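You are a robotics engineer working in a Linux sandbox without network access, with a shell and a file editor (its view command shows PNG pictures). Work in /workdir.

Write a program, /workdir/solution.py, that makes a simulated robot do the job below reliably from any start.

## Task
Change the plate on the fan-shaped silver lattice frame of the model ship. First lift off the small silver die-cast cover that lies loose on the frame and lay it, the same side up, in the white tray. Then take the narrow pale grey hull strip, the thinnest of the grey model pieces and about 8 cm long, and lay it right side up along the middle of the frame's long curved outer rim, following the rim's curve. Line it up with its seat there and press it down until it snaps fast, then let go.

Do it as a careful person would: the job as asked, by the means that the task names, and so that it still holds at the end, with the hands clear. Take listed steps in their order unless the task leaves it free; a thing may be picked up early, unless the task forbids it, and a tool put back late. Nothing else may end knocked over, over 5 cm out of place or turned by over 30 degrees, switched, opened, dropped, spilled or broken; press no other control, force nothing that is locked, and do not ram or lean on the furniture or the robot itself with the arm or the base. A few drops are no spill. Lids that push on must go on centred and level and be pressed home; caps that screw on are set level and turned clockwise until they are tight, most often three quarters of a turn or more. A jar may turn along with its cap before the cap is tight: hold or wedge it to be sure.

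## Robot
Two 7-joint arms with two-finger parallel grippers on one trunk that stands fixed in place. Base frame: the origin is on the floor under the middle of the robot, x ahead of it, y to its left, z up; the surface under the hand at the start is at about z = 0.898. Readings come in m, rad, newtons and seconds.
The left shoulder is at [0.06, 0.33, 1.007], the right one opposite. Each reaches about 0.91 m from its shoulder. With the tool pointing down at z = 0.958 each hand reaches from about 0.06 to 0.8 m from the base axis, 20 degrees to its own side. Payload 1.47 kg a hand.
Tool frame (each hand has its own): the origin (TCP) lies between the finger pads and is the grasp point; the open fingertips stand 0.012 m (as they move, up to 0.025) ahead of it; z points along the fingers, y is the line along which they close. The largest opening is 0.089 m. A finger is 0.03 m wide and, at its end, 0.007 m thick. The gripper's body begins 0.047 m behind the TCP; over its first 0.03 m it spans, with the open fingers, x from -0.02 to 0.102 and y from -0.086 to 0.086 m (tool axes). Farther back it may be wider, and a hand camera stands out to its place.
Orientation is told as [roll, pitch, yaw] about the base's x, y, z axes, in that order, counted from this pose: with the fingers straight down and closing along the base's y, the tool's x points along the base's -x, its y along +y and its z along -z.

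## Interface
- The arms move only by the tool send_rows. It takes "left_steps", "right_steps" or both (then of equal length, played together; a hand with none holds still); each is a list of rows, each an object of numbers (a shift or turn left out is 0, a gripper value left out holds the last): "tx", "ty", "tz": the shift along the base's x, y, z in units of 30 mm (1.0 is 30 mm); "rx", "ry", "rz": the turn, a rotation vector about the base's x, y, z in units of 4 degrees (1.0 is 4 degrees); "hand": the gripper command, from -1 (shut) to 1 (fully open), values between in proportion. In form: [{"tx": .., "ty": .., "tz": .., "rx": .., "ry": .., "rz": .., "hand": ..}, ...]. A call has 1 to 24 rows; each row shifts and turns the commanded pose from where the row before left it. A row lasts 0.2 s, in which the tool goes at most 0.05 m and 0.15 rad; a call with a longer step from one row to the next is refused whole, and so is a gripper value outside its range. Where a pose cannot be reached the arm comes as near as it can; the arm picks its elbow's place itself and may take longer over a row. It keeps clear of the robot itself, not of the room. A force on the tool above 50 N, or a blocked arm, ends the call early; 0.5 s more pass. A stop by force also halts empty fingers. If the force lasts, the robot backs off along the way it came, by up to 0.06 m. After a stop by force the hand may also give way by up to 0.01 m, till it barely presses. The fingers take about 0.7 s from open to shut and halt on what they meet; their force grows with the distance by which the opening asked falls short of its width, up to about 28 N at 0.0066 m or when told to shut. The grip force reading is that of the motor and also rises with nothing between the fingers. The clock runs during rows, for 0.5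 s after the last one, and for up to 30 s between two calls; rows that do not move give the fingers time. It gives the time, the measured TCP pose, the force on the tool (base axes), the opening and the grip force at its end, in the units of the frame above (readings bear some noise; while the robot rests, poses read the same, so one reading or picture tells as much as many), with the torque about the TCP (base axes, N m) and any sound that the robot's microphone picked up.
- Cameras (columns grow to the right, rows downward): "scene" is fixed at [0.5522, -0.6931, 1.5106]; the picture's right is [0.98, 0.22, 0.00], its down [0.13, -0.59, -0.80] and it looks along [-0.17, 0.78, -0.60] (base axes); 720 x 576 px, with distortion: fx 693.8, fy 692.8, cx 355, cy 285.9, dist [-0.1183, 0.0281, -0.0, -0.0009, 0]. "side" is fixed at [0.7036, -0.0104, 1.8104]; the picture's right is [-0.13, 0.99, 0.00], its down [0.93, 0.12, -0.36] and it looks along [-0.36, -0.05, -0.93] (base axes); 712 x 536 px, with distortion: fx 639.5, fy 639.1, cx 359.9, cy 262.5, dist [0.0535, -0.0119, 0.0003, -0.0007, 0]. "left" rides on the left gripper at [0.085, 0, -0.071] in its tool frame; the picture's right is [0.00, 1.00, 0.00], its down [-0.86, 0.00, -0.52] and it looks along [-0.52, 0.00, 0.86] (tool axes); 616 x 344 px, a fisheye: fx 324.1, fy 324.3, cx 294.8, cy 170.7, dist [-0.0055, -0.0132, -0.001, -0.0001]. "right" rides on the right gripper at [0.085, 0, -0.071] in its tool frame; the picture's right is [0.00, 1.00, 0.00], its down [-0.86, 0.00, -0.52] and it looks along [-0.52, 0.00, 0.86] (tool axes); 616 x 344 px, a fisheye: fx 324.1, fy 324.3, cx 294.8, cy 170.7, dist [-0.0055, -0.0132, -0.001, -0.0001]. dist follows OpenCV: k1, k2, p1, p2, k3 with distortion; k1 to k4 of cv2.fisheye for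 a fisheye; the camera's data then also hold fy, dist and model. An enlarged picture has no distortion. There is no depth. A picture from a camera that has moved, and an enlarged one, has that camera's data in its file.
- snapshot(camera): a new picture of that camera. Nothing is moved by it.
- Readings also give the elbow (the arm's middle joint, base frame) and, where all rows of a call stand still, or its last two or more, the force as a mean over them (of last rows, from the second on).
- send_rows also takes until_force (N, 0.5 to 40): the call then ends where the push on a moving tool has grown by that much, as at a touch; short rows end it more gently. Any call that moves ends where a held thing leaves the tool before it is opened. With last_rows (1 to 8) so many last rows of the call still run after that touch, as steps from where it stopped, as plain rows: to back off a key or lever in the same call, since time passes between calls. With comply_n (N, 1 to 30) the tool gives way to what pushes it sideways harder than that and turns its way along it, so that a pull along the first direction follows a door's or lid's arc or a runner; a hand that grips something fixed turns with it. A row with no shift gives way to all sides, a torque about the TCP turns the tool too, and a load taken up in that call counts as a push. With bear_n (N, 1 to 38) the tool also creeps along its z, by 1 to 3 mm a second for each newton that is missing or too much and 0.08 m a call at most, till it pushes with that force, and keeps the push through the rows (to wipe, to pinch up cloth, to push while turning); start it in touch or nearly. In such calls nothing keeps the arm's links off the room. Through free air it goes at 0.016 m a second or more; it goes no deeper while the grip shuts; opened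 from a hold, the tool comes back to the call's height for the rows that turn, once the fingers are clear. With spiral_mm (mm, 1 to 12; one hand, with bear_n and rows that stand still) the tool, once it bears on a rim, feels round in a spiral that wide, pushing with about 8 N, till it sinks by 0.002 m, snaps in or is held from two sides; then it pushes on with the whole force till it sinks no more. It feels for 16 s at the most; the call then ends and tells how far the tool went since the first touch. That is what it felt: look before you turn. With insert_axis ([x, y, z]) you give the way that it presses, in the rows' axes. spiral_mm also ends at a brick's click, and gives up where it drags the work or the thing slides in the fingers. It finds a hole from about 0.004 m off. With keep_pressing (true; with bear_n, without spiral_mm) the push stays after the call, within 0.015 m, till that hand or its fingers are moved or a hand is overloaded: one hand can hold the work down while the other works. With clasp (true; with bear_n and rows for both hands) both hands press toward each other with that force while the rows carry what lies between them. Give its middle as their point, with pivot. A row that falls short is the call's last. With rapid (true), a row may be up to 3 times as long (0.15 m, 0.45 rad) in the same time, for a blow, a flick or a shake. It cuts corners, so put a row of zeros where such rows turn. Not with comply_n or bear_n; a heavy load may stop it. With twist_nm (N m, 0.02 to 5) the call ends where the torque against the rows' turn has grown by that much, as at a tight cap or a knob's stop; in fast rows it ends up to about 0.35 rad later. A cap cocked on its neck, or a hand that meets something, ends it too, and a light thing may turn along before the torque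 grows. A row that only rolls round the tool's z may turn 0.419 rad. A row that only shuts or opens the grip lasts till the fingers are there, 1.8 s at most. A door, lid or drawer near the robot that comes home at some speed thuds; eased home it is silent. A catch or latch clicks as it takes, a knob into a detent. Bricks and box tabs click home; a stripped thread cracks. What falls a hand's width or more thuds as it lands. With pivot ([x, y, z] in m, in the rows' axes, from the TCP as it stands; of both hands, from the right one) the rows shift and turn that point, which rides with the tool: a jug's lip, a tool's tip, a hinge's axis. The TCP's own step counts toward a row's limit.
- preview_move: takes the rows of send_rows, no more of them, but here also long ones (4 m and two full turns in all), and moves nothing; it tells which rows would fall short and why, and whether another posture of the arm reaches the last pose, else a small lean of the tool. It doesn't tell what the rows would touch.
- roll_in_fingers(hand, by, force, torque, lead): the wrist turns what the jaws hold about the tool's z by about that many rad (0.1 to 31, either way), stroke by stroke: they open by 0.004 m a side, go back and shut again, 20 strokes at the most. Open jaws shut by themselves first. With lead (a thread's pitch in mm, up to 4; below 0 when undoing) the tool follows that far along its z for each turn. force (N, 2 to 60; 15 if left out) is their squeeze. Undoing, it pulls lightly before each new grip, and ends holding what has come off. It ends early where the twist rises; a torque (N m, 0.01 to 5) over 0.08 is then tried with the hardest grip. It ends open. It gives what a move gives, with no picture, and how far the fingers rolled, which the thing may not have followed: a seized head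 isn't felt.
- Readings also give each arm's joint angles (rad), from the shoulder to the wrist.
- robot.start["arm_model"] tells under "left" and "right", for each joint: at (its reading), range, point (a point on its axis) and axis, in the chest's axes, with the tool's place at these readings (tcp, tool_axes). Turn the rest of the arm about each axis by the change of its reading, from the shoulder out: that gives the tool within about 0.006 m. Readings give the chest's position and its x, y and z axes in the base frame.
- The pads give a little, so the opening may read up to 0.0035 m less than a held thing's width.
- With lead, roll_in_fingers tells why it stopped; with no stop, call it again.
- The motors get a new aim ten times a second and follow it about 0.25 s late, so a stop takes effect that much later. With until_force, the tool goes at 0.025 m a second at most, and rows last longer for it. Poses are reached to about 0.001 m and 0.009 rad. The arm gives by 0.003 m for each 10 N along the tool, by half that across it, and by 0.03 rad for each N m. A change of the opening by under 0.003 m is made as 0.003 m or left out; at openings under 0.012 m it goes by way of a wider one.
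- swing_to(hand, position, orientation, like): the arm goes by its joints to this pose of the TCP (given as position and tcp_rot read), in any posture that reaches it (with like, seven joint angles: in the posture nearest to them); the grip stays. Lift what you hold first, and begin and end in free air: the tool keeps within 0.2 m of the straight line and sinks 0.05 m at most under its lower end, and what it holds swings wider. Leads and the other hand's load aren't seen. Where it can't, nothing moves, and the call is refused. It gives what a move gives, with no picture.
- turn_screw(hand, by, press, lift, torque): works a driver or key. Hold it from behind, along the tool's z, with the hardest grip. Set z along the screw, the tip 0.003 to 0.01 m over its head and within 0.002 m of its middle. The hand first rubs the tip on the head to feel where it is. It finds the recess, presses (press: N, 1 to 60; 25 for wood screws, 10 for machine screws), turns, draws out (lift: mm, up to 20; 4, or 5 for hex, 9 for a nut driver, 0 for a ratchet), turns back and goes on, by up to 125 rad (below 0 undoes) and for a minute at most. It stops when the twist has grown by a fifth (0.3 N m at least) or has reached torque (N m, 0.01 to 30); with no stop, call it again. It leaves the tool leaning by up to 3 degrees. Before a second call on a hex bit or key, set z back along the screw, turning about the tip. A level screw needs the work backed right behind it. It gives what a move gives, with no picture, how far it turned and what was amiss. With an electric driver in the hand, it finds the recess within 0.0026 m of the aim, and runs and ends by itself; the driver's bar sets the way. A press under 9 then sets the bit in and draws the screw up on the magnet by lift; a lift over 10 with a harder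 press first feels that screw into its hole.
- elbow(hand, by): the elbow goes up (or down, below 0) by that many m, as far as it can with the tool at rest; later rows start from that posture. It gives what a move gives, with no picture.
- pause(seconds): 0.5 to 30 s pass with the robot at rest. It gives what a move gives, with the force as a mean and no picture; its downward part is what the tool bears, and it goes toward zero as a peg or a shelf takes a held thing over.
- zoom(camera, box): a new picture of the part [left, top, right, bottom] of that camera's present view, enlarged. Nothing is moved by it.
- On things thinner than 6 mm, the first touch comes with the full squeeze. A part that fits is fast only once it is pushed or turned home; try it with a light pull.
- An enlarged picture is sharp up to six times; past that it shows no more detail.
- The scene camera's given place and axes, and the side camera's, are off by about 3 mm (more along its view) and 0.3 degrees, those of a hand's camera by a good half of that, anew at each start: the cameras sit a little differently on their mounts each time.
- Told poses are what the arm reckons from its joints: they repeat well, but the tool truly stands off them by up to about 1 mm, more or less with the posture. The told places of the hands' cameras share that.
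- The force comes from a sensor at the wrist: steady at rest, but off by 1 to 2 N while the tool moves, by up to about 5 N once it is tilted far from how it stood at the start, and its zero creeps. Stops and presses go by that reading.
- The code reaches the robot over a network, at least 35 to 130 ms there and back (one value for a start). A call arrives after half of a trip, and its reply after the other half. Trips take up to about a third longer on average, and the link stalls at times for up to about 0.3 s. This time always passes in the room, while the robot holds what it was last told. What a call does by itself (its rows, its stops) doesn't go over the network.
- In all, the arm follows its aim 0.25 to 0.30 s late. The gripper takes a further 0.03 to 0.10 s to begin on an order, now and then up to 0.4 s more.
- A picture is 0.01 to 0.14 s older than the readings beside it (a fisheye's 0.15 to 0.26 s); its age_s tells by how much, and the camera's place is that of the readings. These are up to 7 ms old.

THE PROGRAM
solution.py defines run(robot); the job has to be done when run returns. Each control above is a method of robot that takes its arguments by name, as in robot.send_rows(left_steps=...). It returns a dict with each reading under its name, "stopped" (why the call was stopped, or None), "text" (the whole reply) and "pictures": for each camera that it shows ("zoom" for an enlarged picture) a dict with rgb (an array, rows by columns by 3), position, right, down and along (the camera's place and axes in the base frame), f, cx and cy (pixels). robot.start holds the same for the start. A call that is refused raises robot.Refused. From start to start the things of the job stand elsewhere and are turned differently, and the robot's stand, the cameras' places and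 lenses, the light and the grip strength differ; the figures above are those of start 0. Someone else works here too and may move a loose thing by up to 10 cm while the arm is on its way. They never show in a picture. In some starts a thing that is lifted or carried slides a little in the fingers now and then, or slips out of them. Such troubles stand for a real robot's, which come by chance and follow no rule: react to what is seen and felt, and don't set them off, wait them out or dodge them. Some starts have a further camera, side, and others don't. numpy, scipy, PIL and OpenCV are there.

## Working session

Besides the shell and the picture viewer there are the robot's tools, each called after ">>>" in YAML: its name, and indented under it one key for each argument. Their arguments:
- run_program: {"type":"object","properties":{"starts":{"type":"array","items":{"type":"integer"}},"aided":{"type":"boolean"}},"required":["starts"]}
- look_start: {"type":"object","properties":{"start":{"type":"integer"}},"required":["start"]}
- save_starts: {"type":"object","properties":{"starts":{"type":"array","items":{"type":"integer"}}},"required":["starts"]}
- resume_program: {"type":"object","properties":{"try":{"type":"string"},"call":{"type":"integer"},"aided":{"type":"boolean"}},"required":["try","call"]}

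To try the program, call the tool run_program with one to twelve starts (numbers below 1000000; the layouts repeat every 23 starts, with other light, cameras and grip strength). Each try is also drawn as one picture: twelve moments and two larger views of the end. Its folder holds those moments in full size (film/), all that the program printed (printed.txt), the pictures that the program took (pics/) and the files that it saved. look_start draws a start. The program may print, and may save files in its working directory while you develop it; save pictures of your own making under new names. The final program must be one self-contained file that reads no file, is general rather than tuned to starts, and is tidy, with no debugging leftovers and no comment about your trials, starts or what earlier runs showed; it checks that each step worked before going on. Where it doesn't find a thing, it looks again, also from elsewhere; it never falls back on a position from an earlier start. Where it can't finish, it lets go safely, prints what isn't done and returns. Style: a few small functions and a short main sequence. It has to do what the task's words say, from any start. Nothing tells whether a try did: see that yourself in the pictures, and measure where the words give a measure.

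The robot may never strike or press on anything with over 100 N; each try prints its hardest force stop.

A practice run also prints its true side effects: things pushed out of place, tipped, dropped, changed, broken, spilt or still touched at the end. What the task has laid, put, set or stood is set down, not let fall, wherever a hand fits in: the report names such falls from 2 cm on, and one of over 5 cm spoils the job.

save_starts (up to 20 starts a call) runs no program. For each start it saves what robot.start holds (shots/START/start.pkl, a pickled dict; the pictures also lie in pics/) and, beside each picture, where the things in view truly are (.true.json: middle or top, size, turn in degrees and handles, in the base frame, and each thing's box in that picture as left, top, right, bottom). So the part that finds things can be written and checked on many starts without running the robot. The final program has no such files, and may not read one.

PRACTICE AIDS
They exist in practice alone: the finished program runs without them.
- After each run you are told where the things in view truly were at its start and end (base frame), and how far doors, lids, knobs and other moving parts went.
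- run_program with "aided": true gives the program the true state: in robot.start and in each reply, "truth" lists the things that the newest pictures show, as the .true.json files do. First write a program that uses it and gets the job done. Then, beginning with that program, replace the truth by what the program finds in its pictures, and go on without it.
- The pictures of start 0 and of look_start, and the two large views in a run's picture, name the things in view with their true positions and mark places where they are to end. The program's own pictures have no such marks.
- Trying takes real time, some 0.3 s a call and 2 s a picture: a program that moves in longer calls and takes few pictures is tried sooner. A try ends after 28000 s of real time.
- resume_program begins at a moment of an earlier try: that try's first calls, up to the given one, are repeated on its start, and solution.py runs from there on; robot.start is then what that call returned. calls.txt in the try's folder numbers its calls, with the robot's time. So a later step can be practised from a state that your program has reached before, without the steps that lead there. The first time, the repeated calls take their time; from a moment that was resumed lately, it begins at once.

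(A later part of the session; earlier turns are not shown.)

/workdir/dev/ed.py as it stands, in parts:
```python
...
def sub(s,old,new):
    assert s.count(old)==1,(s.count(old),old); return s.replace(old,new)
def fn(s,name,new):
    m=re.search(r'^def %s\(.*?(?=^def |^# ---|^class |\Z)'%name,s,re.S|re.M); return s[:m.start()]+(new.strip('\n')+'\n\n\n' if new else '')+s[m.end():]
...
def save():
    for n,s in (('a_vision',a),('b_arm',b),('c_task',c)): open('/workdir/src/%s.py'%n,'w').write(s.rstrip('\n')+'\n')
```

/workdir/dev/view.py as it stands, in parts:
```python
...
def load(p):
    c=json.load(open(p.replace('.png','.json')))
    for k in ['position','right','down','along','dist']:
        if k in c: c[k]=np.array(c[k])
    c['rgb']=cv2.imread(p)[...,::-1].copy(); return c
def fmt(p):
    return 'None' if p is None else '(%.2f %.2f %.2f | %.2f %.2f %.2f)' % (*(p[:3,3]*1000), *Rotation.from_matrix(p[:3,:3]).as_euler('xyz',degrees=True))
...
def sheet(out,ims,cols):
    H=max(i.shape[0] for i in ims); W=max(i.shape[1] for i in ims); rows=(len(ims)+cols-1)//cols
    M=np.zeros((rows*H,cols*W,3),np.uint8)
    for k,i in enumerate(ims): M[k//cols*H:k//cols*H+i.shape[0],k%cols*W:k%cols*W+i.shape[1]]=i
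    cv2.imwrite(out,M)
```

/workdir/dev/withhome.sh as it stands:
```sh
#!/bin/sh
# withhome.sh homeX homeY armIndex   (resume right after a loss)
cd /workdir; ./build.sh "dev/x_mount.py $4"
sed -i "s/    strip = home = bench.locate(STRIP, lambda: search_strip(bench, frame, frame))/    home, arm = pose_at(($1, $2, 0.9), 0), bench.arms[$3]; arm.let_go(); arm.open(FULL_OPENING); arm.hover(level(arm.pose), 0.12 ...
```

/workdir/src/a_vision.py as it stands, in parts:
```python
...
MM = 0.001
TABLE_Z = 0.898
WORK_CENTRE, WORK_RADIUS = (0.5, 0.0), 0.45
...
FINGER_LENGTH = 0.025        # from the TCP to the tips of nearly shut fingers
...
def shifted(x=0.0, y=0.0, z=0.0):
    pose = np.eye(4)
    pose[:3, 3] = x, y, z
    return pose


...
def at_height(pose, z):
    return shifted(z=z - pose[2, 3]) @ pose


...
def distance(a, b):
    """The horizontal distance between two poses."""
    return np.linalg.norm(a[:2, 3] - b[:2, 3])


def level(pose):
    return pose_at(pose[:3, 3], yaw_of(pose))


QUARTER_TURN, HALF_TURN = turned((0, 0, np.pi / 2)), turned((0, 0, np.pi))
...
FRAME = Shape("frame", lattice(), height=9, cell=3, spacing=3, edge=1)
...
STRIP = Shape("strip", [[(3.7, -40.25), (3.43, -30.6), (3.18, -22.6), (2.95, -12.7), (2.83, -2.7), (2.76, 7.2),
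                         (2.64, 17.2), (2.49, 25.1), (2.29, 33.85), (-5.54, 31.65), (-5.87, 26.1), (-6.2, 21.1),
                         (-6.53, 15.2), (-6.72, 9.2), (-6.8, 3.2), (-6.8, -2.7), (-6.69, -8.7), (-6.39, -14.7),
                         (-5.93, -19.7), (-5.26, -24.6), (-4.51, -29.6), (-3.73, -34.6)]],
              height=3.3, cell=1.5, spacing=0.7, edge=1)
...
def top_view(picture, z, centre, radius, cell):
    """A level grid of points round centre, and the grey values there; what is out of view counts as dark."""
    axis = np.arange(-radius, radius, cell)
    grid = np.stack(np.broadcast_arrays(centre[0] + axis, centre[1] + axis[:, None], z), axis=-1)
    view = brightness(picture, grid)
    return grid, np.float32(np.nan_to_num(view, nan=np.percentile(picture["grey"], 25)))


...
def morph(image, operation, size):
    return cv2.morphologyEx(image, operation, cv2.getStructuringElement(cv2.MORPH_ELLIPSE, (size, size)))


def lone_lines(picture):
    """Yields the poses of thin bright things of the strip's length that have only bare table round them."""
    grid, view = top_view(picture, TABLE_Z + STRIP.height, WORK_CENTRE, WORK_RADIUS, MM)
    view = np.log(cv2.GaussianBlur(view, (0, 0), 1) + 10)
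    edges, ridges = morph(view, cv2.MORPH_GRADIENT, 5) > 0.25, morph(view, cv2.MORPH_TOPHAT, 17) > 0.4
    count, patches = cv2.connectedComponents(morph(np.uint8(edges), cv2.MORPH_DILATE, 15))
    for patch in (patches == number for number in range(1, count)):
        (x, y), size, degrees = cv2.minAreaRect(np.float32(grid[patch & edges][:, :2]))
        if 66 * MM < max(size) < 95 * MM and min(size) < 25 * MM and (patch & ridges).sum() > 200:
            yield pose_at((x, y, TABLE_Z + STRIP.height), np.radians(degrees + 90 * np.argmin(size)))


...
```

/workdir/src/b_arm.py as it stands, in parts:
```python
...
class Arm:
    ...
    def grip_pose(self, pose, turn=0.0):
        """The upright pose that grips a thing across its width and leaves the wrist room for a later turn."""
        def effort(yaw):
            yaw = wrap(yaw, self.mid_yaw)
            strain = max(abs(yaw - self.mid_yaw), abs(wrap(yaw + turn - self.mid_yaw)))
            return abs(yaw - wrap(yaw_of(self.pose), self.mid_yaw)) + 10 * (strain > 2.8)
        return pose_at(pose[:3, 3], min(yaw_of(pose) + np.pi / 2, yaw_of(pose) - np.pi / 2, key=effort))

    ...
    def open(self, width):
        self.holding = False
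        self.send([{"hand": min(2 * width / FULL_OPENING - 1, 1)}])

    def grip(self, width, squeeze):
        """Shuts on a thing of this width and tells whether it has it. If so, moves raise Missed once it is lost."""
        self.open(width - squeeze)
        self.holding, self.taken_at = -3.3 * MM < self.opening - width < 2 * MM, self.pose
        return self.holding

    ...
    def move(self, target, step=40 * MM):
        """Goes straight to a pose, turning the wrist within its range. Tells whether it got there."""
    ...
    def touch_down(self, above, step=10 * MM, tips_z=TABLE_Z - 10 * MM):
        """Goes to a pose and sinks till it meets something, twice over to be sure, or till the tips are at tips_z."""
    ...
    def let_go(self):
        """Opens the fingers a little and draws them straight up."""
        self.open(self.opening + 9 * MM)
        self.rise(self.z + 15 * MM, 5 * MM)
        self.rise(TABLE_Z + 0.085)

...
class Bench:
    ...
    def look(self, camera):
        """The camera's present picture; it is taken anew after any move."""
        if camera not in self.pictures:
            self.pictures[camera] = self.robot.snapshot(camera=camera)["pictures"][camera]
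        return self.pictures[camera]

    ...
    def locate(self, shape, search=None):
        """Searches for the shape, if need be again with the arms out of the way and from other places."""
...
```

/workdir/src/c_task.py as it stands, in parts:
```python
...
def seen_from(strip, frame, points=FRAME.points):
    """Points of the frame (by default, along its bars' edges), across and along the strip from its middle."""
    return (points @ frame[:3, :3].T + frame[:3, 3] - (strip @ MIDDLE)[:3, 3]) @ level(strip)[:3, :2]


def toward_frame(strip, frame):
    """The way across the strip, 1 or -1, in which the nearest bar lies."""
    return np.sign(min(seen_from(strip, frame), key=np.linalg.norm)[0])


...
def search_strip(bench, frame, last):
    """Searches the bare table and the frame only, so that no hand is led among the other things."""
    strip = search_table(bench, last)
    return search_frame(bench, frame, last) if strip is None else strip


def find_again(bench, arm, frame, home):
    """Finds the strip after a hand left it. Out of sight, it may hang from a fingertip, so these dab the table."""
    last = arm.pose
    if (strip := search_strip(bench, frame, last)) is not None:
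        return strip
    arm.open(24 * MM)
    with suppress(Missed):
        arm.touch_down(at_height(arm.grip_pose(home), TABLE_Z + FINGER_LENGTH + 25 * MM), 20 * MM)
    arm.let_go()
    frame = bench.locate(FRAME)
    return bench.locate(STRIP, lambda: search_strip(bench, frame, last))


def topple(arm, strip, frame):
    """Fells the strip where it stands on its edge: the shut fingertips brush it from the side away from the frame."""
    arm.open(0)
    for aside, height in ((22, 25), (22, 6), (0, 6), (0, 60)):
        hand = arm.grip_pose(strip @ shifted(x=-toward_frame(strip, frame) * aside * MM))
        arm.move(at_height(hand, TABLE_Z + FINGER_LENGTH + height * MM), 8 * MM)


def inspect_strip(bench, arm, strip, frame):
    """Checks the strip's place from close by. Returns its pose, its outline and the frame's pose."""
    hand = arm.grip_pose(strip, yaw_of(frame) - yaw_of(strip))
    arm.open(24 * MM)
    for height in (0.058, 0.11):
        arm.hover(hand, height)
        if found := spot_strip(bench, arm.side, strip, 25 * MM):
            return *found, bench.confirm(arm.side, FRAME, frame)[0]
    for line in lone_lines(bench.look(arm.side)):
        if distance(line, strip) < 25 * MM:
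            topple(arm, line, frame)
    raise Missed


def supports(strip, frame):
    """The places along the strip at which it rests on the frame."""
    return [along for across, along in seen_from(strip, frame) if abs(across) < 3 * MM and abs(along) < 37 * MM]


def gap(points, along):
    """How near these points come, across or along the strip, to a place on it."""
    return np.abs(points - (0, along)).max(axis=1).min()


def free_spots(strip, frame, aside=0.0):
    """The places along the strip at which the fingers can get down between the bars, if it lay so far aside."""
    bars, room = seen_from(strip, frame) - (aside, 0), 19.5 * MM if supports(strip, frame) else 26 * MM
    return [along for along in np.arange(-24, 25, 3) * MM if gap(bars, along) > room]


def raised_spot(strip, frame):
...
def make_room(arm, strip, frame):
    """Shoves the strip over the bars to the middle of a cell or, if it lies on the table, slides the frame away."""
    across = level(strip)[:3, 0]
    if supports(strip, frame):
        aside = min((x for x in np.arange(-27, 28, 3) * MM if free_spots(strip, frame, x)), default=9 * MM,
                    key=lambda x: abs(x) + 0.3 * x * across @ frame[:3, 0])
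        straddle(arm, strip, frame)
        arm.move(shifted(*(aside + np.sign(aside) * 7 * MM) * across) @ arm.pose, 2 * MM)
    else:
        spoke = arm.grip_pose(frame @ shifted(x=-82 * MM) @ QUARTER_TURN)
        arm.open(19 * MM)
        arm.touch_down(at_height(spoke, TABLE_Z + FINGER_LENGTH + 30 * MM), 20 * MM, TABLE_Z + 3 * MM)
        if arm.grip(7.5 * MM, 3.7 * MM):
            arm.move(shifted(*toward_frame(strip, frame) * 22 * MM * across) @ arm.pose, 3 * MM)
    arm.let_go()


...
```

```bash
cd /workdir && sed -n '/^40[0-9] /,/^435 /p' runs/089_start2/log.txt | cut -c1-190 | head -80; cat dev/view.py
```

```text
400 snapshot {'camera': 'right'}
401 542.3 R send<open n=1  p=[439.5, -187.3, 1017.8] rot=[0.0, 0.0, -93.0] F=[-0.3, 0.4, 0.4] op=24.2 g=0  
402 543.3 R send<follow n=2  p=[445.2, -190.7, 956.1] rot=[0.0, 0.0, -94.0] F=[-0.5, 0.4, 0.5] op=24.2 g=0  
403 snapshot {'camera': 'right'}
404 zoom {'camera': 'right', 'box': [166, 134, 426, 264]}
      findZ strip (447.1 -183.8 911.4 | 1.91 2.28 -3.62) 0.88 0.83
      findZ UPT (446.8 -188.8 909.9 | 1.40 0.04 -1.85) 0.66 0.47
      fit frame (473.6 -193.6 907.0 | 0.00 0.00 -8.00) -> (474.0 -190.4 908.1 | 0.23 -0.10 -7.89) 0.66
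405 544.9 R send<open n=1  p=[445.0, -190.6, 955.9] rot=[0.0, 0.0, -94.0] F=[-0.4, 0.1, 0.0] op=18.7 g=0  
406 546.3 R send<follow n=4  p=[446.6, -159.4, 942.8] rot=[0.0, -0.1, -93.5] F=[-0.4, 0.2, 0.4] op=18.7 g=0  
407 551.2 R send<touch_down n=24 {'until_force': 2.5} p=[446.9, -159.9, 924.3] rot=[0.0, -0.1, -93.5] F=[-0.5, 0.3, 0.7] op=18.7 g=0 STOP the force on t 
408 552.5 R send<touch_down n=12 {'until_force': 2.5} p=[446.9, -160.0, 924.3] rot=[0.0, -0.1, -93.5] F=[-0.5, 0.4, 0.7] op=18.7 g=1 STOP the force on t 
409 553.3 R send<pick_strip n=1  p=[447.1, -159.8, 923.6] rot=[0.1, 0.0, -93.5] F=[0.1, 0.3, 0.4] op=18.7 g=0  
410 554.3 R send<open n=1  p=[446.9, -159.8, 923.5] rot=[0.0, -0.1, -93.5] F=[-0.1, 0.3, 0.2] op=9.0 g=20  
      TRUE narrow hull strip ([0.445, -0.191, 0.907], -93.0, 12)
411 555.9 R send<follow n=5  p=[446.5, -160.0, 942.4] rot=[0.0, -0.1, -93.5] F=[-0.3, 0.4, 0.1] op=9.0 g=21  
      TRUE narrow hull strip ([0.445, -0.191, 0.926], -93.0, 12)
412 559.7 R send<follow n=16  p=[410.7, 152.0, 942.6] rot=[0.0, -0.1, -93.5] F=[-0.4, 0.2, 0.0] op=9.0 g=20  
      TRUE narrow hull strip ([0.409, 0.121, 0.927], -93.0, 12)
413 564.7 R send<touch_down n=24 {'until_force': 2.5} p=[410.2, 152.6, 923.3] rot=[0.0, -0.1, -93.5] F=[-0.6, 0.2, 0.6] op=9.0 g=20 STOP the force on t 
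      TRUE narrow hull strip ([0.409, 0.121, 0.907], -93.0, 11)
414 566.0 R send<touch_down n=11 {'until_force': 2.5} p=[410.3, 152.7, 923.3] rot=[0.0, -0.1, -93.5] F=[-0.5, 0.0, 1.1] op=9.0 g=20 STOP the force on t 
      TRUE narrow hull strip ([0.409, 0.122, 0.907], -93.0, 11)
415 566.9 R send<open n=1  p=[410.4, 152.7, 923.6] rot=[0.0, 0.0, -93.5] F=[-0.2, 0.1, 1.1] op=17.5 g=0  
      TRUE narrow hull strip ([0.404, 0.122, 0.903], -90.0, 90)
416 568.3 R send<follow n=4  p=[409.9, 152.2, 938.7] rot=[0.0, 0.0, -93.5] F=[-0.5, 0.6, 0.0] op=17.5 g=0  
417 569.3 R send<follow n=2  p=[409.7, 151.9, 982.8] rot=[0.0, -0.1, -93.5] F=[-0.3, 0.3, 0.3] op=17.5 g=0  
##   400 try1 (-28,-1,9|-94,12) slope 2 under -6..1 free 24 z0.5 op9.0 up HOME
418 snapshot {'camera': 'right'}
419 570.4 R send<open n=1  p=[409.9, 151.8, 983.1] rot=[0.0, -0.1, -93.5] F=[-0.4, 0.3, 0.6] op=24.6 g=0  
420 571.4 R send<follow n=2  p=[403.2, 122.2, 955.6] rot=[-0.1, 0.2, -89.9] F=[-1.0, 0.6, 0.7] op=24.6 g=0  
421 snapshot {'camera': 'right'}
422 zoom {'camera': 'right', 'box': [167, 128, 427, 258]}
      findZ strip (452.4 80.3 901.3 | -0.01 -0.02 -160.60) 0.21 0.00
      findZ UPT (444.1 102.2 900.4 | 0.02 0.01 -158.37) 0.16 0.00
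      findZg strip (401.5 133.5 902.5 | 1.24 0.76 0.93) 0.21 0.14
      findZg UPT (401.3 118.5 899.2 | 0.96 0.51 0.86) 0.33 0.28
423 572.8 R send<follow n=1  p=[404.1, 121.9, 967.8] rot=[-0.1, 0.1, -90.0] F=[-0.4, 0.1, 0.5] op=24.6 g=0  
424 573.8 R send<follow n=2  p=[404.0, 122.2, 1008.1] rot=[-0.1, 0.2, -89.9] F=[-0.4, 0.4, 0.1] op=24.6 g=0  
425 snapshot {'camera': 'right'}
426 zoom {'camera': 'right', 'box': [194, 93, 398, 195]}
      findZ strip (378.5 180.5 901.3 | 0.00 0.00 92.00) 0.00 0.00
      findZ UPT (380.0 177.5 900.5 | 0.00 0.00 -88.00) 0.00 0.00
      findZg strip (400.9 132.2 900.8 | 4.37 0.66 -0.88) 0.33 0.16
      findZg UPT (400.9 119.6 900.8 | 1.48 0.18 0.99) 0.35 0.29
##   418 try2 (-112,302,5|-90,90)  MISSED
427 575.6 R send<open n=1  p=[404.1, 122.2, 1008.1] rot=[-0.1, 0.2, -89.9] F=[-0.6, 0.3, 0.3] op=33.5 g=0  
428 576.8 R send<follow n=3  p=[404.2, 122.0, 1023.8] rot=[-0.1, 0.2, -89.9] F=[-0.5, 0.3, 0.1] op=33.5 g=0  
429 578.0 R send<open n=1  p=[404.2, 122.0, 1023.6] rot=[-0.1, 0.2, -89.9] F=[-0.6, 0.3, 0.1] op=88.9 g=0  
430 578.8 R send<follow n=1  p=[404.1, 122.4, 1017.7] rot=[0.1, -0.3, -89.9] F=[-0.5, 0.1, 0.5] op=88.9 g=0  
431 snapshot {'camera': 'right'}
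432 580.3 R send<open n=1  p=[404.1, 122.4, 1018.0] rot=[0.1, -0.3, -89.9] F=[-0.6, 0.2, 0.4] op=24.2 g=0  
433 581.2 R send<follow n=2  p=[404.9, 121.9, 956.1] rot=[0.2, 0.2, -89.9] F=[-0.8, 0.4, 0.3] op=24.2 g=0  
434 snapshot {'camera': 'right'}
435 zoom {'camera': 'right', 'box': [164, 128, 424, 258]}
import json,sys,glob,os
exec(open('/workdir/src/main.py').read())
def load(p):
    c=json.load(open(p.replace('.png','.json')))
    for k in ['position','right','down','along','dist']:
        if k in c: c[k]=np.array(c[k])
    c['rgb']=cv2.imread(p)[...,::-1].copy(); return c
def fmt(p):
    return 'None' if p is None else '(%.2f %.2f %.2f | %.2f %.2f %.2f)' % (*(p[:3,3]*1000), *Rotation.from_matrix(p[:3,:3]).as_euler('xyz',degrees=True))
def draw(pic,*pairs,scale=1):
    im=cv2.resize(pic['rgb'][...,::-1].copy(),None,fx=scale,fy=scale,interpolation=cv2.INTER_CUBIC)
    for shape,pose in pairs:
        if pose is None: continue
        P=shape.points@pose[:3,:3].T+pose[:3,3]; N=shape.normals@pose[:3,:3].T
        pixel=np.linalg.norm(pose[:3,3]-pic['position'])/pic['f']; fin=max(1e-3,2.5*pixel)
        off,clear,seen=edge_offsets(pic,P,N,fin,0.7*pixel)
        for (u,v),o,c in zip(project(pic,P),off,clear):
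            if abs(u)<5000 and abs(v)<5000: cv2.circle(im,(int(((u+.5)*scale-.5)*16),int(((v+.5)*scale-.5)*16)),16,(0,255,0) if c and abs(o)<0.3*fin else (0,0,255),-1,cv2.LINE_AA,4)
    return im
def sheet(out,ims,cols):
    H=max(i.shape[0] for i in ims); W=max(i.shape[1] for i in ims); rows=(len(ims)+cols-1)//cols
    M=np.zeros((rows*H,cols*W,3),np.uint8)
    for k,i in enumerate(ims): M[k//cols*H:k//cols*H+i.shape[0],k%cols*W:k%cols*W+i.shape[1]]=i
    cv2.imwrite(out,M)
```

```bash
cd /workdir && sed -n '/^435 /,$p' runs/089_start2/log.txt | cut -c1-170 | grep -v findZ | head -60; ls runs/089_start2/pics | tail -20
```

```text
435 zoom {'camera': 'right', 'box': [164, 128, 424, 258]}
436 582.6 R send<follow n=1  p=[404.2, 121.6, 967.5] rot=[0.2, 0.2, -89.9] F=[-0.4, 0.3, 0.1] op=24.2 g=0  
437 583.6 R send<follow n=2  p=[403.6, 122.1, 1008.1] rot=[0.1, 0.0, -89.9] F=[-0.2, 0.7, -0.1] op=24.2 g=0  
438 snapshot {'camera': 'right'}
439 zoom {'camera': 'right', 'box': [194, 92, 398, 194]}
##   431 try3 (-112,302,5|-90,90)  MISSED
440 585.5 R send<open n=1  p=[403.7, 122.0, 1008.2] rot=[0.1, 0.0, -90.4] F=[-0.5, 0.2, 0.4] op=32.8 g=0  
441 586.7 R send<follow n=3  p=[403.5, 122.0, 1023.3] rot=[0.1, 0.0, -90.4] F=[-0.5, 0.3, 0.2] op=32.8 g=0  
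442 587.9 R send<open n=1  p=[403.6, 121.9, 1023.2] rot=[0.1, 0.0, -90.4] F=[-0.5, 0.3, 0.2] op=88.5 g=0  
443 588.7 R send<follow n=1  p=[404.1, 122.0, 1016.9] rot=[0.0, 0.0, -90.4] F=[-0.4, 0.2, 0.5] op=88.5 g=0  
444 snapshot {'camera': 'right'}
445 590.0 R send<open n=1  p=[404.1, 122.2, 1018.3] rot=[-0.3, -0.1, -90.4] F=[-0.6, 0.4, 0.3] op=23.8 g=0  
446 591.0 R send<follow n=2  p=[404.3, 122.2, 955.9] rot=[0.0, -0.1, -89.9] F=[-0.4, 0.3, 0.7] op=23.8 g=0  
447 snapshot {'camera': 'right'}
448 zoom {'camera': 'right', 'box': [165, 129, 425, 259]}
449 592.4 R send<follow n=1  p=[404.2, 122.0, 967.6] rot=[0.0, -0.1, -89.9] F=[-0.5, 0.4, 0.1] op=23.8 g=0  
450 593.4 R send<follow n=2  p=[403.5, 122.7, 1008.9] rot=[0.2, 0.1, -90.0] F=[-0.6, 0.5, 0.1] op=23.8 g=0  
451 snapshot {'camera': 'right'}
452 zoom {'camera': 'right', 'box': [194, 93, 398, 195]}
##   444 try4 (-112,302,5|-90,90)  MISSED
453 595.3 R send<open n=1  p=[403.7, 122.6, 1008.2] rot=[0.1, 0.1, -90.0] F=[-0.5, 0.4, 0.4] op=32.4 g=0  
454 596.5 R send<follow n=3  p=[403.6, 122.2, 1023.5] rot=[0.1, 0.1, -89.9] F=[-0.5, 0.6, 0.2] op=32.4 g=0  
455 597.9 R send<open n=1  p=[403.7, 122.2, 1023.2] rot=[0.1, 0.1, -89.9] F=[-0.3, 0.6, 0.3] op=88.5 g=0  
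456 598.7 R send<follow n=1  p=[403.8, 122.3, 1017.4] rot=[0.1, 0.0, -89.9] F=[-0.6, 0.5, 0.5] op=88.5 g=0  
457 snapshot {'camera': 'right'}
458 600.1 R send<open n=1  p=[403.9, 122.5, 1017.9] rot=[0.1, 0.1, -90.0] F=[-0.6, 0.4, 0.4] op=24.6 g=0  
459 601.3 R send<follow n=2  p=[403.6, 121.4, 955.3] rot=[-0.1, -0.3, -89.9] F=[-0.4, 0.4, 0.3] op=24.6 g=0  
460 snapshot {'camera': 'right'}
461 zoom {'camera': 'right', 'box': [167, 127, 427, 257]}
462 602.8 R send<follow n=1  p=[403.7, 121.1, 968.6] rot=[-0.1, -0.2, -89.9] F=[-0.4, 0.2, 0.1] op=24.6 g=0  
463 603.6 R send<follow n=1  p=[403.7, 122.1, 1007.6] rot=[0.0, 0.3, -90.0] F=[-0.1, 0.2, -0.3] op=24.6 g=0  
464 snapshot {'camera': 'right'}
465 zoom {'camera': 'right', 'box': [194, 93, 398, 195]}
      lone [0.4, 0.21, 1.08] ['(406.6 123.0 901.3 | 0.00 0.00 179.10)']
466 605.6 R send<open n=1  p=[404.0, 122.0, 1007.8] rot=[0.0, 0.3, -90.0] F=[-0.4, 0.3, 0.3] op=0.0 g=20  
467 607.8 R send<follow n=8  p=[385.1, 124.1, 948.0] rot=[0.1, -0.4, -90.9] F=[-0.5, 0.3, 0.5] op=0.0 g=20  
468 609.0 R send<follow n=3  p=[384.7, 123.3, 928.4] rot=[-0.1, 0.1, -91.0] F=[-0.4, 0.2, 0.4] op=0.0 g=21  
469 610.1 R send<follow n=3  p=[406.3, 122.5, 929.9] rot=[-0.1, 0.1, -91.0] F=[-0.4, 0.4, 0.3] op=0.0 g=20  
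      TRUE narrow hull strip ([0.41, 0.122, 0.899], -93.0, 0)
470 612.1 R send<follow n=7  p=[406.5, 123.5, 982.7] rot=[0.2, -0.1, -90.5] F=[-0.3, 0.2, 0.0] op=0.0 g=20  
##   457 try5 (-112,302,5|-90,90)  MISSED
471 613.1 R send<open n=1  p=[406.2, 123.9, 982.8] rot=[0.2, -0.1, -90.5] F=[-0.5, 0.4, 0.2] op=10.1 g=0  
472 614.5 R send<follow n=4  p=[405.7, 123.6, 998.3] rot=[0.2, -0.1, -90.5] F=[-0.5, 0.5, 0.3] op=10.1 g=0  
473 615.9 R send<open n=1  p=[405.8, 123.7, 998.3] rot=[0.2, -0.1, -90.5] F=[-0.5, 0.5, 0.3] op=88.5 g=0  
474 616.9 R send<follow n=1  p=[406.6, 123.7, 1018.3] rot=[-0.1, 0.0, -90.5] F=[-0.5, 0.4, 0.4] op=88.5 g=0  
## GIVEN UP
489_right.json
489_right.png
492_right.json
492_right.png
493_zoom.json
493_zoom.png
496_right.json
496_right.png
497_zoom.json
497_zoom.png
502_right.json
502_right.png
505_right.json
505_right.png
506_zoom.json
506_zoom.png
509_right.json
509_right.png
510_zoom.json
510_zoom.png
```

```bash
cd /workdir && cat > /tmp/v.py <<'EOF'
exec(open('/workdir/dev/view.py').read())
ps=sorted(glob.glob('runs/089_start2/pics/*_right.png'))[-8:]
ims=[]
for p in ps:
    pic=load(p)
    if pic['position'][2]<1.06 or pic['position'][2]>1.085: continue
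    grid, view = top_view(pic, TABLE_Z + STRIP.height, WORK_CENTRE, WORK_RADIUS, MM)
    v = np.log(cv2.GaussianBlur(view, (0, 0), 1) + 10)
    edges, ridges = morph(v, cv2.MORPH_GRADIENT, 5) > 0.25, morph(v, cv2.MORPH_TOPHAT, 17) > 0.4
    r,c0=int((0.122+0.45)*1000),int((0.404-0.05)*1000)
    s=np.s_[r-120:r+120,c0-120:c0+120]
    o=np.dstack([view]*3).astype(np.uint8); e=o.copy(); e[edges]=(0,0,255); e[ridges]=(0,255,0)
    print(p,pic['position'],[fmt(l) for l in lone_lines(pic)],ridges[s].sum())
    ims+= [pic['rgb'][...,::-1], np.hstack([o[s],e[s]])]
sheet('m0.png',ims[:6],2)
EOF
python3 /tmp/v.py
```

```text
runs/089_start2/pics/483_right.png [0.4029 0.2089 1.0789] [] 195
runs/089_start2/pics/496_right.png [0.4029 0.2095 1.0795] [] 200
runs/089_start2/pics/509_right.png [0.4031 0.2084 1.0792] ['(406.58 122.95 901.30 | 0.00 0.00 179.10)'] 229
```

View /workdir/m0.png

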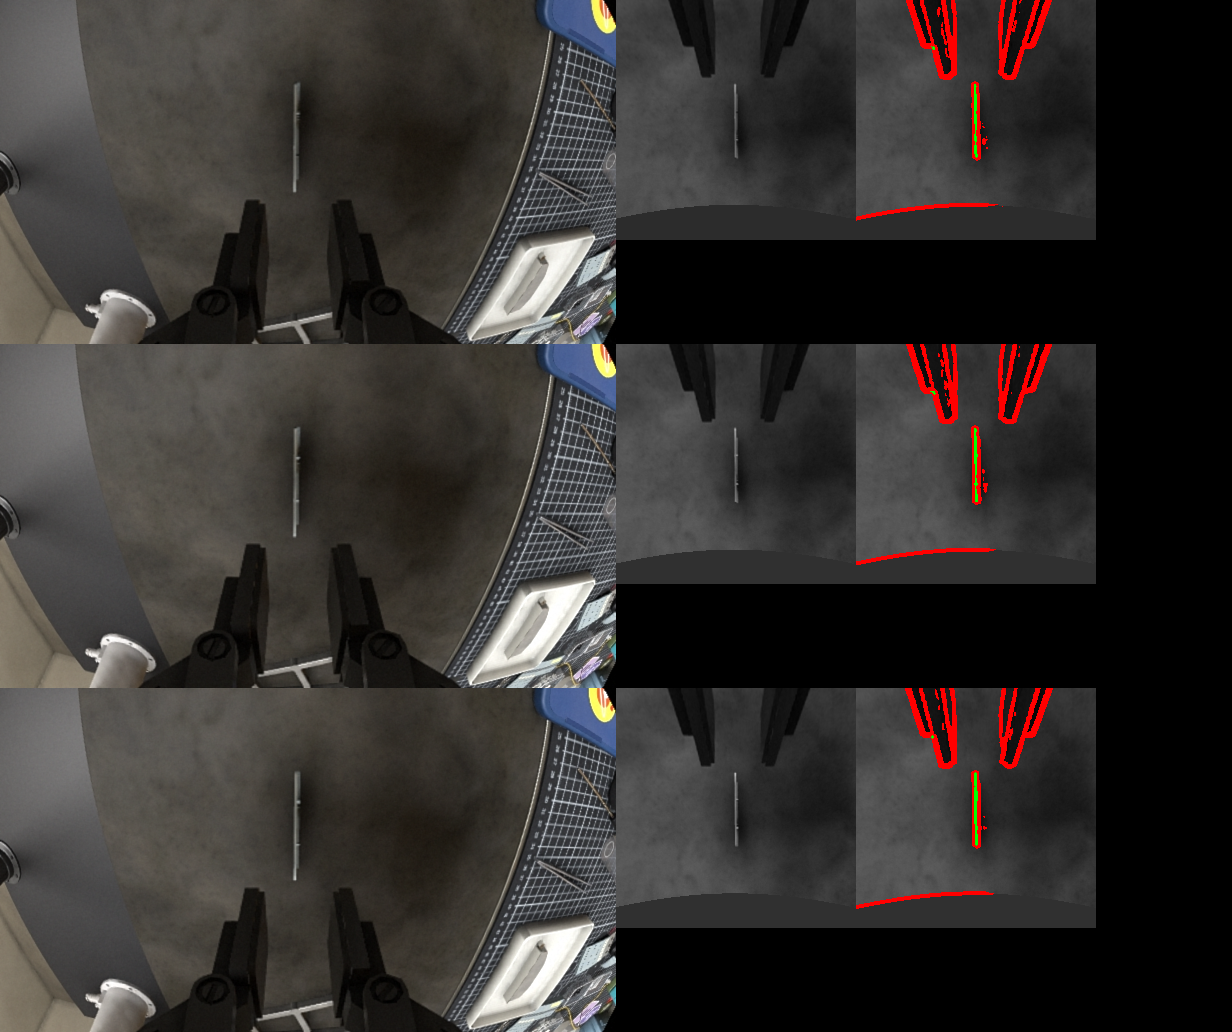

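```bash
cd /workdir && cat > /tmp/e.py <<'EOF'
exec(open('dev/ed.py').read())
a=sub(a,"(patch & ridges).sum() > 200","(patch & ridges).sum() > 150")
c=fn(c,'toward_frame','''
def supports(strip, frame):
    """The places along the strip at which it rests on the frame."""
    return [along for across, along in seen_from(strip, frame) if abs(across) < 3 * MM and abs(along) < 37 * MM]


def gap(points, across, along):
    """How near these points come, across or along the strip, to a place."""
    return np.abs(points - (across, along)).max(axis=1).min()
''')
i=c.rindex('def supports'); j=c.index('def free_spots'); c=c[:i]+c[j:]
c=fn(c,'free_spots','''
def free_spots(strip, frame, aside=0.0):
    """The places along the strip at which the fingers can get down between the bars, if it lay so far aside."""
    bars, room = seen_from(strip, frame), 19.5 * MM if supports(strip, frame) else 26 * MM
    return [along for along in np.arange(-24, 25, 3) * MM if gap(bars, aside, along) > room]
''')
c=fn(c,'topple','')
c=fn(c,'find_again','''
def topple(arm, strip, frame):
    """Fells the strip if it stands on its edge: the shut fingertips brush across it, over any bars in their way."""
    bars = seen_from(strip, frame)
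    inward = np.sign(bars[:, 0].mean()) * MM
    low = 6 if gap(bars, -8 * inward, 0) > 23 * MM else 13
    arm.open(0)
    for aside, height in ((-22, 30), (-22, low), (6, low), (6, 60)):
        hand = arm.grip_pose(level(strip) @ shifted(x=aside * inward))
        arm.move(at_height(hand, TABLE_Z + FINGER_LENGTH + height * MM), 8 * MM)


def find_again(bench, arm, frame, home):
    """Finds the strip after a hand left it.

    Out of sight, it may hang from a fingertip or stand on its edge, so the fingers dab the table and brush its place.
    """
    last = arm.pose @ QUARTER_TURN
    if (strip := search_strip(bench, frame, last)) is not None:
        return strip
    arm.open(24 * MM)
    with suppress(Missed):
        arm.touch_down(at_height(arm.grip_pose(home), TABLE_Z + FINGER_LENGTH + 25 * MM), 20 * MM)
    arm.let_go()
    frame = bench.locate(FRAME)
    topple(arm, last, frame)
    return bench.locate(STRIP, lambda: search_strip(bench, frame, last))
''')
c=sub(c,'''    for line in lone_lines(bench.look(arm.side)):
        if distance(line, strip) < 25 * MM:
            topple(arm, line, frame)
''','''    topple(arm, strip, frame)
''')
c=sub(c,'''        if arm.grip(7.5 * MM, 3.7 * MM):
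            arm.move(shifted(*toward_frame(strip, frame) * 22 * MM * across) @ arm.pose, 3 * MM)
''','''        if arm.grip(7.5 * MM, 3.7 * MM):
            nearest = min(seen_from(strip, frame), key=np.linalg.norm)
            arm.move(shifted(*np.sign(nearest[0]) * 22 * MM * across) @ arm.pose, 3 * MM)
''')
save()
EOF
python3 /tmp/e.py && cat dev/x_mount.py && sh dev/withhome.sh 0.399 0.198 0 && sed -n '/^def spot_strip/,/^def pitched/p' src/c_task.py
```

```text
import pickle
def _bench(robot):
    st=pickle.load(open('/workdir/shots/0/start.pkl','rb'))
    s=dict(robot.start); s['arm_model']=st['arm_model']; s['pictures']={k:None for k in ('scene','left','right')}
    robot.start=s
    b=Bench(robot); b.pictures.clear(); return b
def _run(robot):
    bench=_bench(robot)
    try: mount_strip(bench)
    except Unfinished as t: print('Not done',t)
    for arm in bench.arms: arm.park()
    bench.look('scene')
983 solution.py
1
def spot_strip(bench, camera, place, reach, margin=0.0):
    """Takes a closer look round a place. Returns the strip's pose and outline within reach of it, or None."""
    for view, needed in strip_views(bench.zoom(camera, place)):
        found, score = best(((pose, shape), score) for shape in (STRIP, UPTURNED)
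                            for pose, score in candidates(view, shape, place[:2, 3], 0.075, tilt=0.1)
                            if distance(pose, place) < reach)
        if score > needed + margin:
            return found
    return None


def seen_from(strip, frame, points=FRAME.points):
    """Points of the frame (by default, along its bars' edges), across and along the strip from its middle."""
    return (points @ frame[:3, :3].T + frame[:3, 3] - (strip @ MIDDLE)[:3, 3]) @ level(strip)[:3, :2]


def supports(strip, frame):
    """The places along the strip at which it rests on the frame."""
    return [along for across, along in seen_from(strip, frame) if abs(across) < 3 * MM and abs(along) < 37 * MM]


def gap(points, across, along):
    """How near these points come, across or along the strip, to a place."""
    return np.abs(points - (across, along)).max(axis=1).min()


def search_table(bench, last):
    """The strip's pose if it lies alone on the bare table, or None.

    Standing on its edge it can't be told by its outline; then it will do that two cameras show a line there.
    """
    lines = sorted(((line, camera) for camera in bench.cameras for line in lone_lines(bench.look(camera))),
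                   key=lambda pair: distance(pair[0], last))
    for line, camera in lines:
        if found := spot_strip(bench, camera, line, 25 * MM, margin=0.1):
            return found[0]
    return next((a for a, _ in lines if sum(distance(a, b) < 20 * MM for b, _ in lines) > 1), None)


def search_frame(bench, frame, last):
    """The strip's pose if it lies on or by the frame, or None. Far from its last place it has to show more clearly."""
    for centre, radius, margin in ((last, 0.15, 0.0), (frame @ shifted(x=-0.08), 0.22, 0.1)):
        places = [(needed - score, place, camera) for camera in bench.cameras
                  for view, needed in strip_views(bench.look(camera))
                  for place, score in candidates(view, STRIP, centre[:2, 3], radius)
                  if np.any(np.all(np.abs(seen_from(place, frame)) < (40 * MM, 70 * MM), axis=1))]
        for _, place, camera in sorted(places, key=lambda entry: entry[0])[:6]:
            if found := spot_strip(bench, camera, place, 50 * MM, margin):
                return found[0]
    return None


def search_strip(bench, frame, last):
    """Searches the bare table and the frame only, so that no hand is led among the other things."""
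    strip = search_table(bench, last)
    return search_frame(bench, frame, last) if strip is None else strip


def topple(arm, strip, frame):
    """Fells the strip if it stands on its edge: the shut fingertips brush across it, over any bars in their way."""
    bars = seen_from(strip, frame)
    inward = np.sign(bars[:, 0].mean()) * MM
    low = 6 if gap(bars, -8 * inward, 0) > 23 * MM else 13
    arm.open(0)
    for aside, height in ((-22, 30), (-22, low), (6, low), (6, 60)):
        hand = arm.grip_pose(level(strip) @ shifted(x=aside * inward))
        arm.move(at_height(hand, TABLE_Z + FINGER_LENGTH + height * MM), 8 * MM)


def find_again(bench, arm, frame, home):
    """Finds the strip after a hand left it.

    Out of sight, it may hang from a fingertip or stand on its edge, so the fingers dab the table and brush its place.
    """
    last = arm.pose @ QUARTER_TURN
    if (strip := search_strip(bench, frame, last)) is not None:
        return strip
    arm.open(24 * MM)
    with suppress(Missed):
        arm.touch_down(at_height(arm.grip_pose(home), TABLE_Z + FINGER_LENGTH + 25 * MM), 20 * MM)
    arm.let_go()
    frame = bench.locate(FRAME)
    topple(arm, last, frame)
    return bench.locate(STRIP, lambda: search_strip(bench, frame, last))


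def inspect_strip(bench, arm, strip, frame):
    """Checks the strip's place from close by. Returns its pose, its outline and the frame's pose."""
    hand = arm.grip_pose(strip, yaw_of(frame) - yaw_of(strip))
    arm.open(24 * MM)
    for height in (0.058, 0.11):
        arm.hover(hand, height)
        if found := spot_strip(bench, arm.side, strip, 25 * MM):
            return *found, bench.confirm(arm.side, FRAME, frame)[0]
    topple(arm, strip, frame)
    raise Missed


def free_spots(strip, frame, aside=0.0):
    """The places along the strip at which the fingers can get down between the bars, if it lay so far aside."""
    bars, room = seen_from(strip, frame), 19.5 * MM if supports(strip, frame) else 26 * MM
    return [along for along in np.arange(-24, 25, 3) * MM if gap(bars, aside, along) > room]


def raised_spot(strip, frame):
    """The place along the strip where it is raised and where the fingers can stand on plain bars beside it."""
    raised = [along for along in supports(strip, frame) if along * strip[2, 1] > -1 * MM] or [0]

    def under_fingers(points, along, margin):
        offsets = np.abs(np.abs(seen_from(strip, frame, points) - (0, along)) - (13 * MM, 0))
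        return np.all(offsets - margin < (3.5 * MM, 15 * MM), axis=1).any()

    def cost(along):
        faults = (under_fingers(BOSSES, along, 4 * MM), not under_fingers(FRAME.points, along, -1.5 * MM),
                  np.abs(raised - along).min() > 14 * MM)
        return abs(along - np.clip(2 * np.median(raised), -27 * MM, 27 * MM)) + np.dot(faults, (30, 40, 40)) * MM

    return min(np.arange(-36, 37, 3) * MM, key=cost)


def straddle(arm, strip, frame):
    """Lowers the fingers on either side of the strip as far as they go. Returns their place along it."""
    along = min(free_spots(strip, frame), key=abs, default=raised_spot(strip, frame))
    hand = arm.grip_pose(strip @ MIDDLE @ shifted(y=along), yaw_of(frame) - yaw_of(strip))
    arm.open(19 * MM)
    arm.touch_down(at_height(hand, TABLE_Z + FINGER_LENGTH + 20 * MM))
    return along


def pick_strip(arm, strip, frame):
    """Grips the strip by its long edges and raises it a little. Tells whether it is held level and by its middle."""
    unloaded, along = arm.load, straddle(arm, strip, frame)
    arm.send([{"tz": -0.6 * MM / 0.03}])
    if not arm.grip(STRIP_WIDTH, 3.7 * MM):
        raise Missed
    deep = arm.tips[2] < TABLE_Z + 2 * MM and arm.opening > STRIP_WIDTH - 2 * MM
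    arm.rise(arm.z + 19 * MM, 4 * MM)
    if arm.load > unloaded + 1.7:       # the frame comes up with it
        arm.set_down(arm.taken_at)
        raise Missed
    return deep and along == 0 and not supports(strip, frame)


def make_room(arm, strip, frame):
    """Shoves the strip over the bars to the middle of a cell or, if it lies on the table, slides the frame away."""
    across = level(strip)[:3, 0]
    if supports(strip, frame):
        aside = min((x for x in np.arange(-27, 28, 3) * MM if free_spots(strip, frame, x)), default=9 * MM,
                    key=lambda x: abs(x) + 0.3 * x * across @ frame[:3, 0])
        straddle(arm, strip, frame)
        arm.move(shifted(*(aside + np.sign(aside) * 7 * MM) * across) @ arm.pose, 2 * MM)
    else:
        spoke = arm.grip_pose(frame @ shifted(x=-82 * MM) @ QUARTER_TURN)
        arm.open(19 * MM)
        arm.touch_down(at_height(spoke, TABLE_Z + FINGER_LENGTH + 30 * MM), 20 * MM, TABLE_Z + 3 * MM)
        if arm.grip(7.5 * MM, 3.7 * MM):
            nearest = min(seen_from(strip, frame), key=np.linalg.norm)
            arm.move(shifted(*np.sign(nearest[0]) * 22 * MM * across) @ arm.pose, 3 * MM)
    arm.let_go()


def pitched(place, along, height, degrees):
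```

>>> resume_program:
  try: "089_start5"
  call: 173
  aided: true

```text
start 5: the program ran to its end; ended at 440 s after 134 calls; force stops 1, the hardest at 50 N; side effects: none; picture: runs/090_start5/film.png
truly, at the start (base frame, m): die-cast hull cover middle [0.496, -0.051, 0.912], turned -90.0 degrees; parts tray top [0.67, 0.0, 0.903], turned -90.0 degrees; metal ship frame middle [0.465, -0.05, 0.903], turned -90.0 degrees; narrow hull strip middle [0.399, 0.198, 0.899], turned -90.0 degrees; strip of black tape middle [0.599, -0.161, 0.9], turned -90.0 degrees; tweezers middle [0.646, 0.13, 0.905], turned -21.0 degrees; tweezers leg middle [0.641, 0.138, 0.905], turned to -0.0 degrees (shut 0.0, open 5.0); nipper handle middle [0.661, -0.177, 0.904], turned to -0.0 degrees (shut 0.0, open 16.0); phone middle [0.645, 0.293, 0.906], turned -96.0 degrees; computer mouse middle [0.661, -0.287, 0.918], turned -78.0 degrees; parts tray middle [0.67, 0.0, 0.91], turned -90.0 degrees
truly, at the end (base frame, m): die-cast hull cover middle [0.669, 0.0, 0.909], turned 89.0 degrees; parts tray top [0.67, 0.0, 0.903], turned -90.0 degrees; metal ship frame middle [0.469, -0.052, 0.903], turned -90.0 degrees; model holder stand middle [0.61, -0.442, 0.93], turned -90.0 degrees; pipette middle [0.593, 0.508, 0.905], turned 8.0 degrees; black pigment tub middle [0.584, -0.589, 0.922], turned -90.0 degrees; bridge deck middle [0.398, 0.713, 0.907], turned -90.0 degrees; cable clip middle [0.607, 0.405, 0.906], turned -62.0 degrees; white charging plug middle [0.577, 0.569, 0.9], turned 180.0 degrees; work light key middle [0.623, 0.543, 0.936], slid to -0.0 (shut 0.0, open 0.001); mixing cup middle [0.631, 0.49, 0.92], turned -50.0 degrees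; hand drill grip middle [0.647, -0.441, 0.914], turned -86.0 degrees; pocket work light middle [0.643, 0.538, 0.915], turned -90.0 degrees; lamp remote key middle [0.663, 0.443, 0.922], slid to -0.0 (shut 0.0, open 0.001); work light dimmer key middle [0.667, 0.543, 0.936], slid to -0.0 (shut 0.0, open 0.001); pink sanding stick middle [0.651, -0.385, 0.902], turned -28.0 degrees
truly, parts that move: tweezers leg turns from 0 (shut) to 5 (open) degrees: -0 at the start, -0 to -0 on the way, -0 at the end; nipper handle turns from 0 (shut) to 16 (open) degrees: -0 at the start, -0 to -0 on the way, -0 at the end; work light key slides from 0 (shut) to 1 (open) mm: -0 at the start, -0 to -0 on the way, -0 at the end; lamp remote key slides from 0 (shut) to 1 (open) mm: -0 at the start, -0 to -0 on the way, -0 at the end; work light dimmer key slides from 0 (shut) to 1 (open) mm: -0 at the start, -0 to -0 on the way, -0 at the end; remote number 9 key slides from 0 (shut) to 1 (open) mm: -0 at the start, -0 to -0 on the way, -0 at the end; torch button slides from 0 (shut) to 2 (open) mm: -0 at the start, -0 to -0 on the way, -0 at the end; remote number 6 key slides from 0 (shut) to 1 (open) mm: -0 at the start, -0 to -0 on the way, -0 at the end
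slips 0 short 0
```

```bash
cd /workdir && python3 dev/rounds.py 090_start5; grep -E "topple|TRUE narrow|find_again|touch_down" runs/090_start5/log.txt | cut -c1-150 | head -40
```

```text
090_start5 
23 L (547,-57,10|-96,177) z10 op7.6 16s 
47 L (398,177,1|-92,178) z-0 op9.2 13s 
62 LP (438,28,10|113,177) z3 op7.9 
66 L (400,182,9|-91,81) z7 op11.9 EMPTY 8s 
104 L (404,181,1|-94,0) z-0 op9.6 12s snap 
end (555,-54,11|-90,0)
      TRUE narrow hull strip ([0.547, -0.057, 0.908], -95.0, 177)
      TRUE narrow hull strip ([0.547, -0.057, 0.909], -95.0, 177)
      TRUE narrow hull strip ([0.547, -0.057, 0.908], -96.0, 177)
 20 275.7 L send<touch_down n=24 {'until_force': 2.5} p=[553.0, -35.4, 932.2] rot=[-0.1, 0.2, 83.4] F=[1.3, 0.4, 0.1] op=19.5 g=0 STOP the force on t 
 21 277.0 L send<touch_down n=20 {'until_force': 2.5} p=[553.1, -35.4, 932.2] rot=[-0.1, 0.2, 83.4] F=[1.3, 0.1, 0.2] op=19.5 g=0 STOP the force on t 
      TRUE narrow hull strip ([0.55, -0.058, 0.91], -98.0, 179)
      TRUE narrow hull strip ([0.549, -0.056, 0.927], -98.0, 180)
      TRUE narrow hull strip ([0.549, -0.056, 0.929], -98.0, 180)
      TRUE narrow hull strip ([0.397, 0.177, 0.929], -92.0, 180)
 27 290.5 L send<touch_down n=24 {'until_force': 2.5} p=[399.0, 198.6, 927.5] rot=[0.1, 0.4, 89.8] F=[1.1, 0.4, 0.1] op=7.3 g=20  
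      TRUE narrow hull strip ([0.398, 0.177, 0.904], -92.0, 180)
 28 292.7 L send<touch_down n=15 {'until_force': 2.5} p=[399.6, 198.5, 922.7] rot=[0.1, 0.4, 89.8] F=[0.9, 0.1, 0.6] op=7.3 g=21 STOP the force on t 
      TRUE narrow hull strip ([0.398, 0.177, 0.899], -92.0, 180)
 29 294.1 L send<touch_down n=10 {'until_force': 2.5} p=[399.5, 198.5, 922.7] rot=[0.1, 0.4, 89.8] F=[1.0, 0.0, 0.7] op=7.3 g=20 STOP the force on t 
      TRUE narrow hull strip ([0.398, 0.177, 0.899], -92.0, 178)
 44 312.4 L send<touch_down n=24 {'until_force': 2.5} p=[401.2, 178.0, 923.0] rot=[0.1, 0.2, 87.9] F=[0.8, 0.3, 0.6] op=19.1 g=0 STOP the force on t 
 45 313.6 L send<touch_down n=10 {'until_force': 2.5} p=[401.3, 177.9, 922.9] rot=[0.1, 0.2, 87.9] F=[0.7, 0.4, 0.7] op=19.1 g=0 STOP the force on t 
      TRUE narrow hull strip ([0.401, 0.177, 0.899], -91.0, 177)
      TRUE narrow hull strip ([0.401, 0.177, 0.918], -91.0, 177)
      TRUE narrow hull strip ([0.435, 0.04, 0.918], 97.0, 177)
      TRUE narrow hull strip ([0.438, 0.028, 0.918], 113.0, 177)
 51 326.8 L send<touch_down n=24 {'until_force': 2.5} p=[437.2, 27.2, 932.0] rot=[0.2, 0.2, -68.2] F=[0.6, 0.4, 0.5] op=9.2 g=20 STOP the force on t 
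      TRUE narrow hull strip ([0.438, 0.028, 0.908], 113.0, 177)
 52 328.0 L send<touch_down n=19 {'until_force': 2.5} p=[437.3, 27.1, 932.0] rot=[0.2, 0.2, -68.2] F=[0.7, 0.2, 0.8] op=9.2 g=20 STOP the force on t 
      TRUE narrow hull strip ([0.438, 0.028, 0.908], 114.0, 177)
      TRUE narrow hull strip ([0.438, 0.028, 0.918], 114.0, 177)
      TRUE narrow hull strip ([0.4, 0.207, 0.919], 92.0, 177)
      TRUE narrow hull strip ([0.4, 0.182, 0.907], -91.0, 81)
      TRUE narrow hull strip ([0.399, 0.181, 0.903], -91.0, 90)
      TRUE narrow hull strip ([0.404, 0.181, 0.899], -94.0, 0)
101 400.8 L send<touch_down n=24 {'until_force': 2.5} p=[406.8, 181.7, 922.9] rot=[0.2, -0.1, 86.2] F=[0.6, 0.5, 0.7] op=18.8 g=0 STOP the force on t 
102 402.2 L send<touch_down n=10 {'until_force': 2.5} p=[406.6, 182.0, 922.9] rot=[0.2, -0.1, 86.2] F=[0.1, 0.4, 0.7] op=18.8 g=0 STOP the force on t 
      TRUE narrow hull strip ([0.407, 0.181, 0.899], -95.0, 1)
      TRUE narrow hull strip ([0.407, 0.181, 0.917], -95.0, 1)
      TRUE narrow hull strip ([0.519, -0.054, 0.918], -92.0, 1)
      TRUE narrow hull strip ([0.526, -0.053, 0.919], -91.0, 1)
      TRUE narrow hull strip ([0.556, -0.053, 0.915], -90.0, 0)
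112 414.4 L send<touch_down n=11 {'until_force': 2.5} p=[554.8, -52.3, 933.6] rot=[-0.3, 0.2, 91.5] F=[0.8, 0.4, 0.7] op=9.6 g=19 STOP the force on t 
      TRUE narrow hull strip ([0.555, -0.053, 0.91], -90.0, 0)
113 415.8 L send<touch_down n=6 {'until_force': 2.5} p=[554.8, -52.4, 933.6] rot=[-0.3, 0.2, 91.5] F=[0.3, 0.3, 0.8] op=9.6 g=19 STOP the force on t 
```

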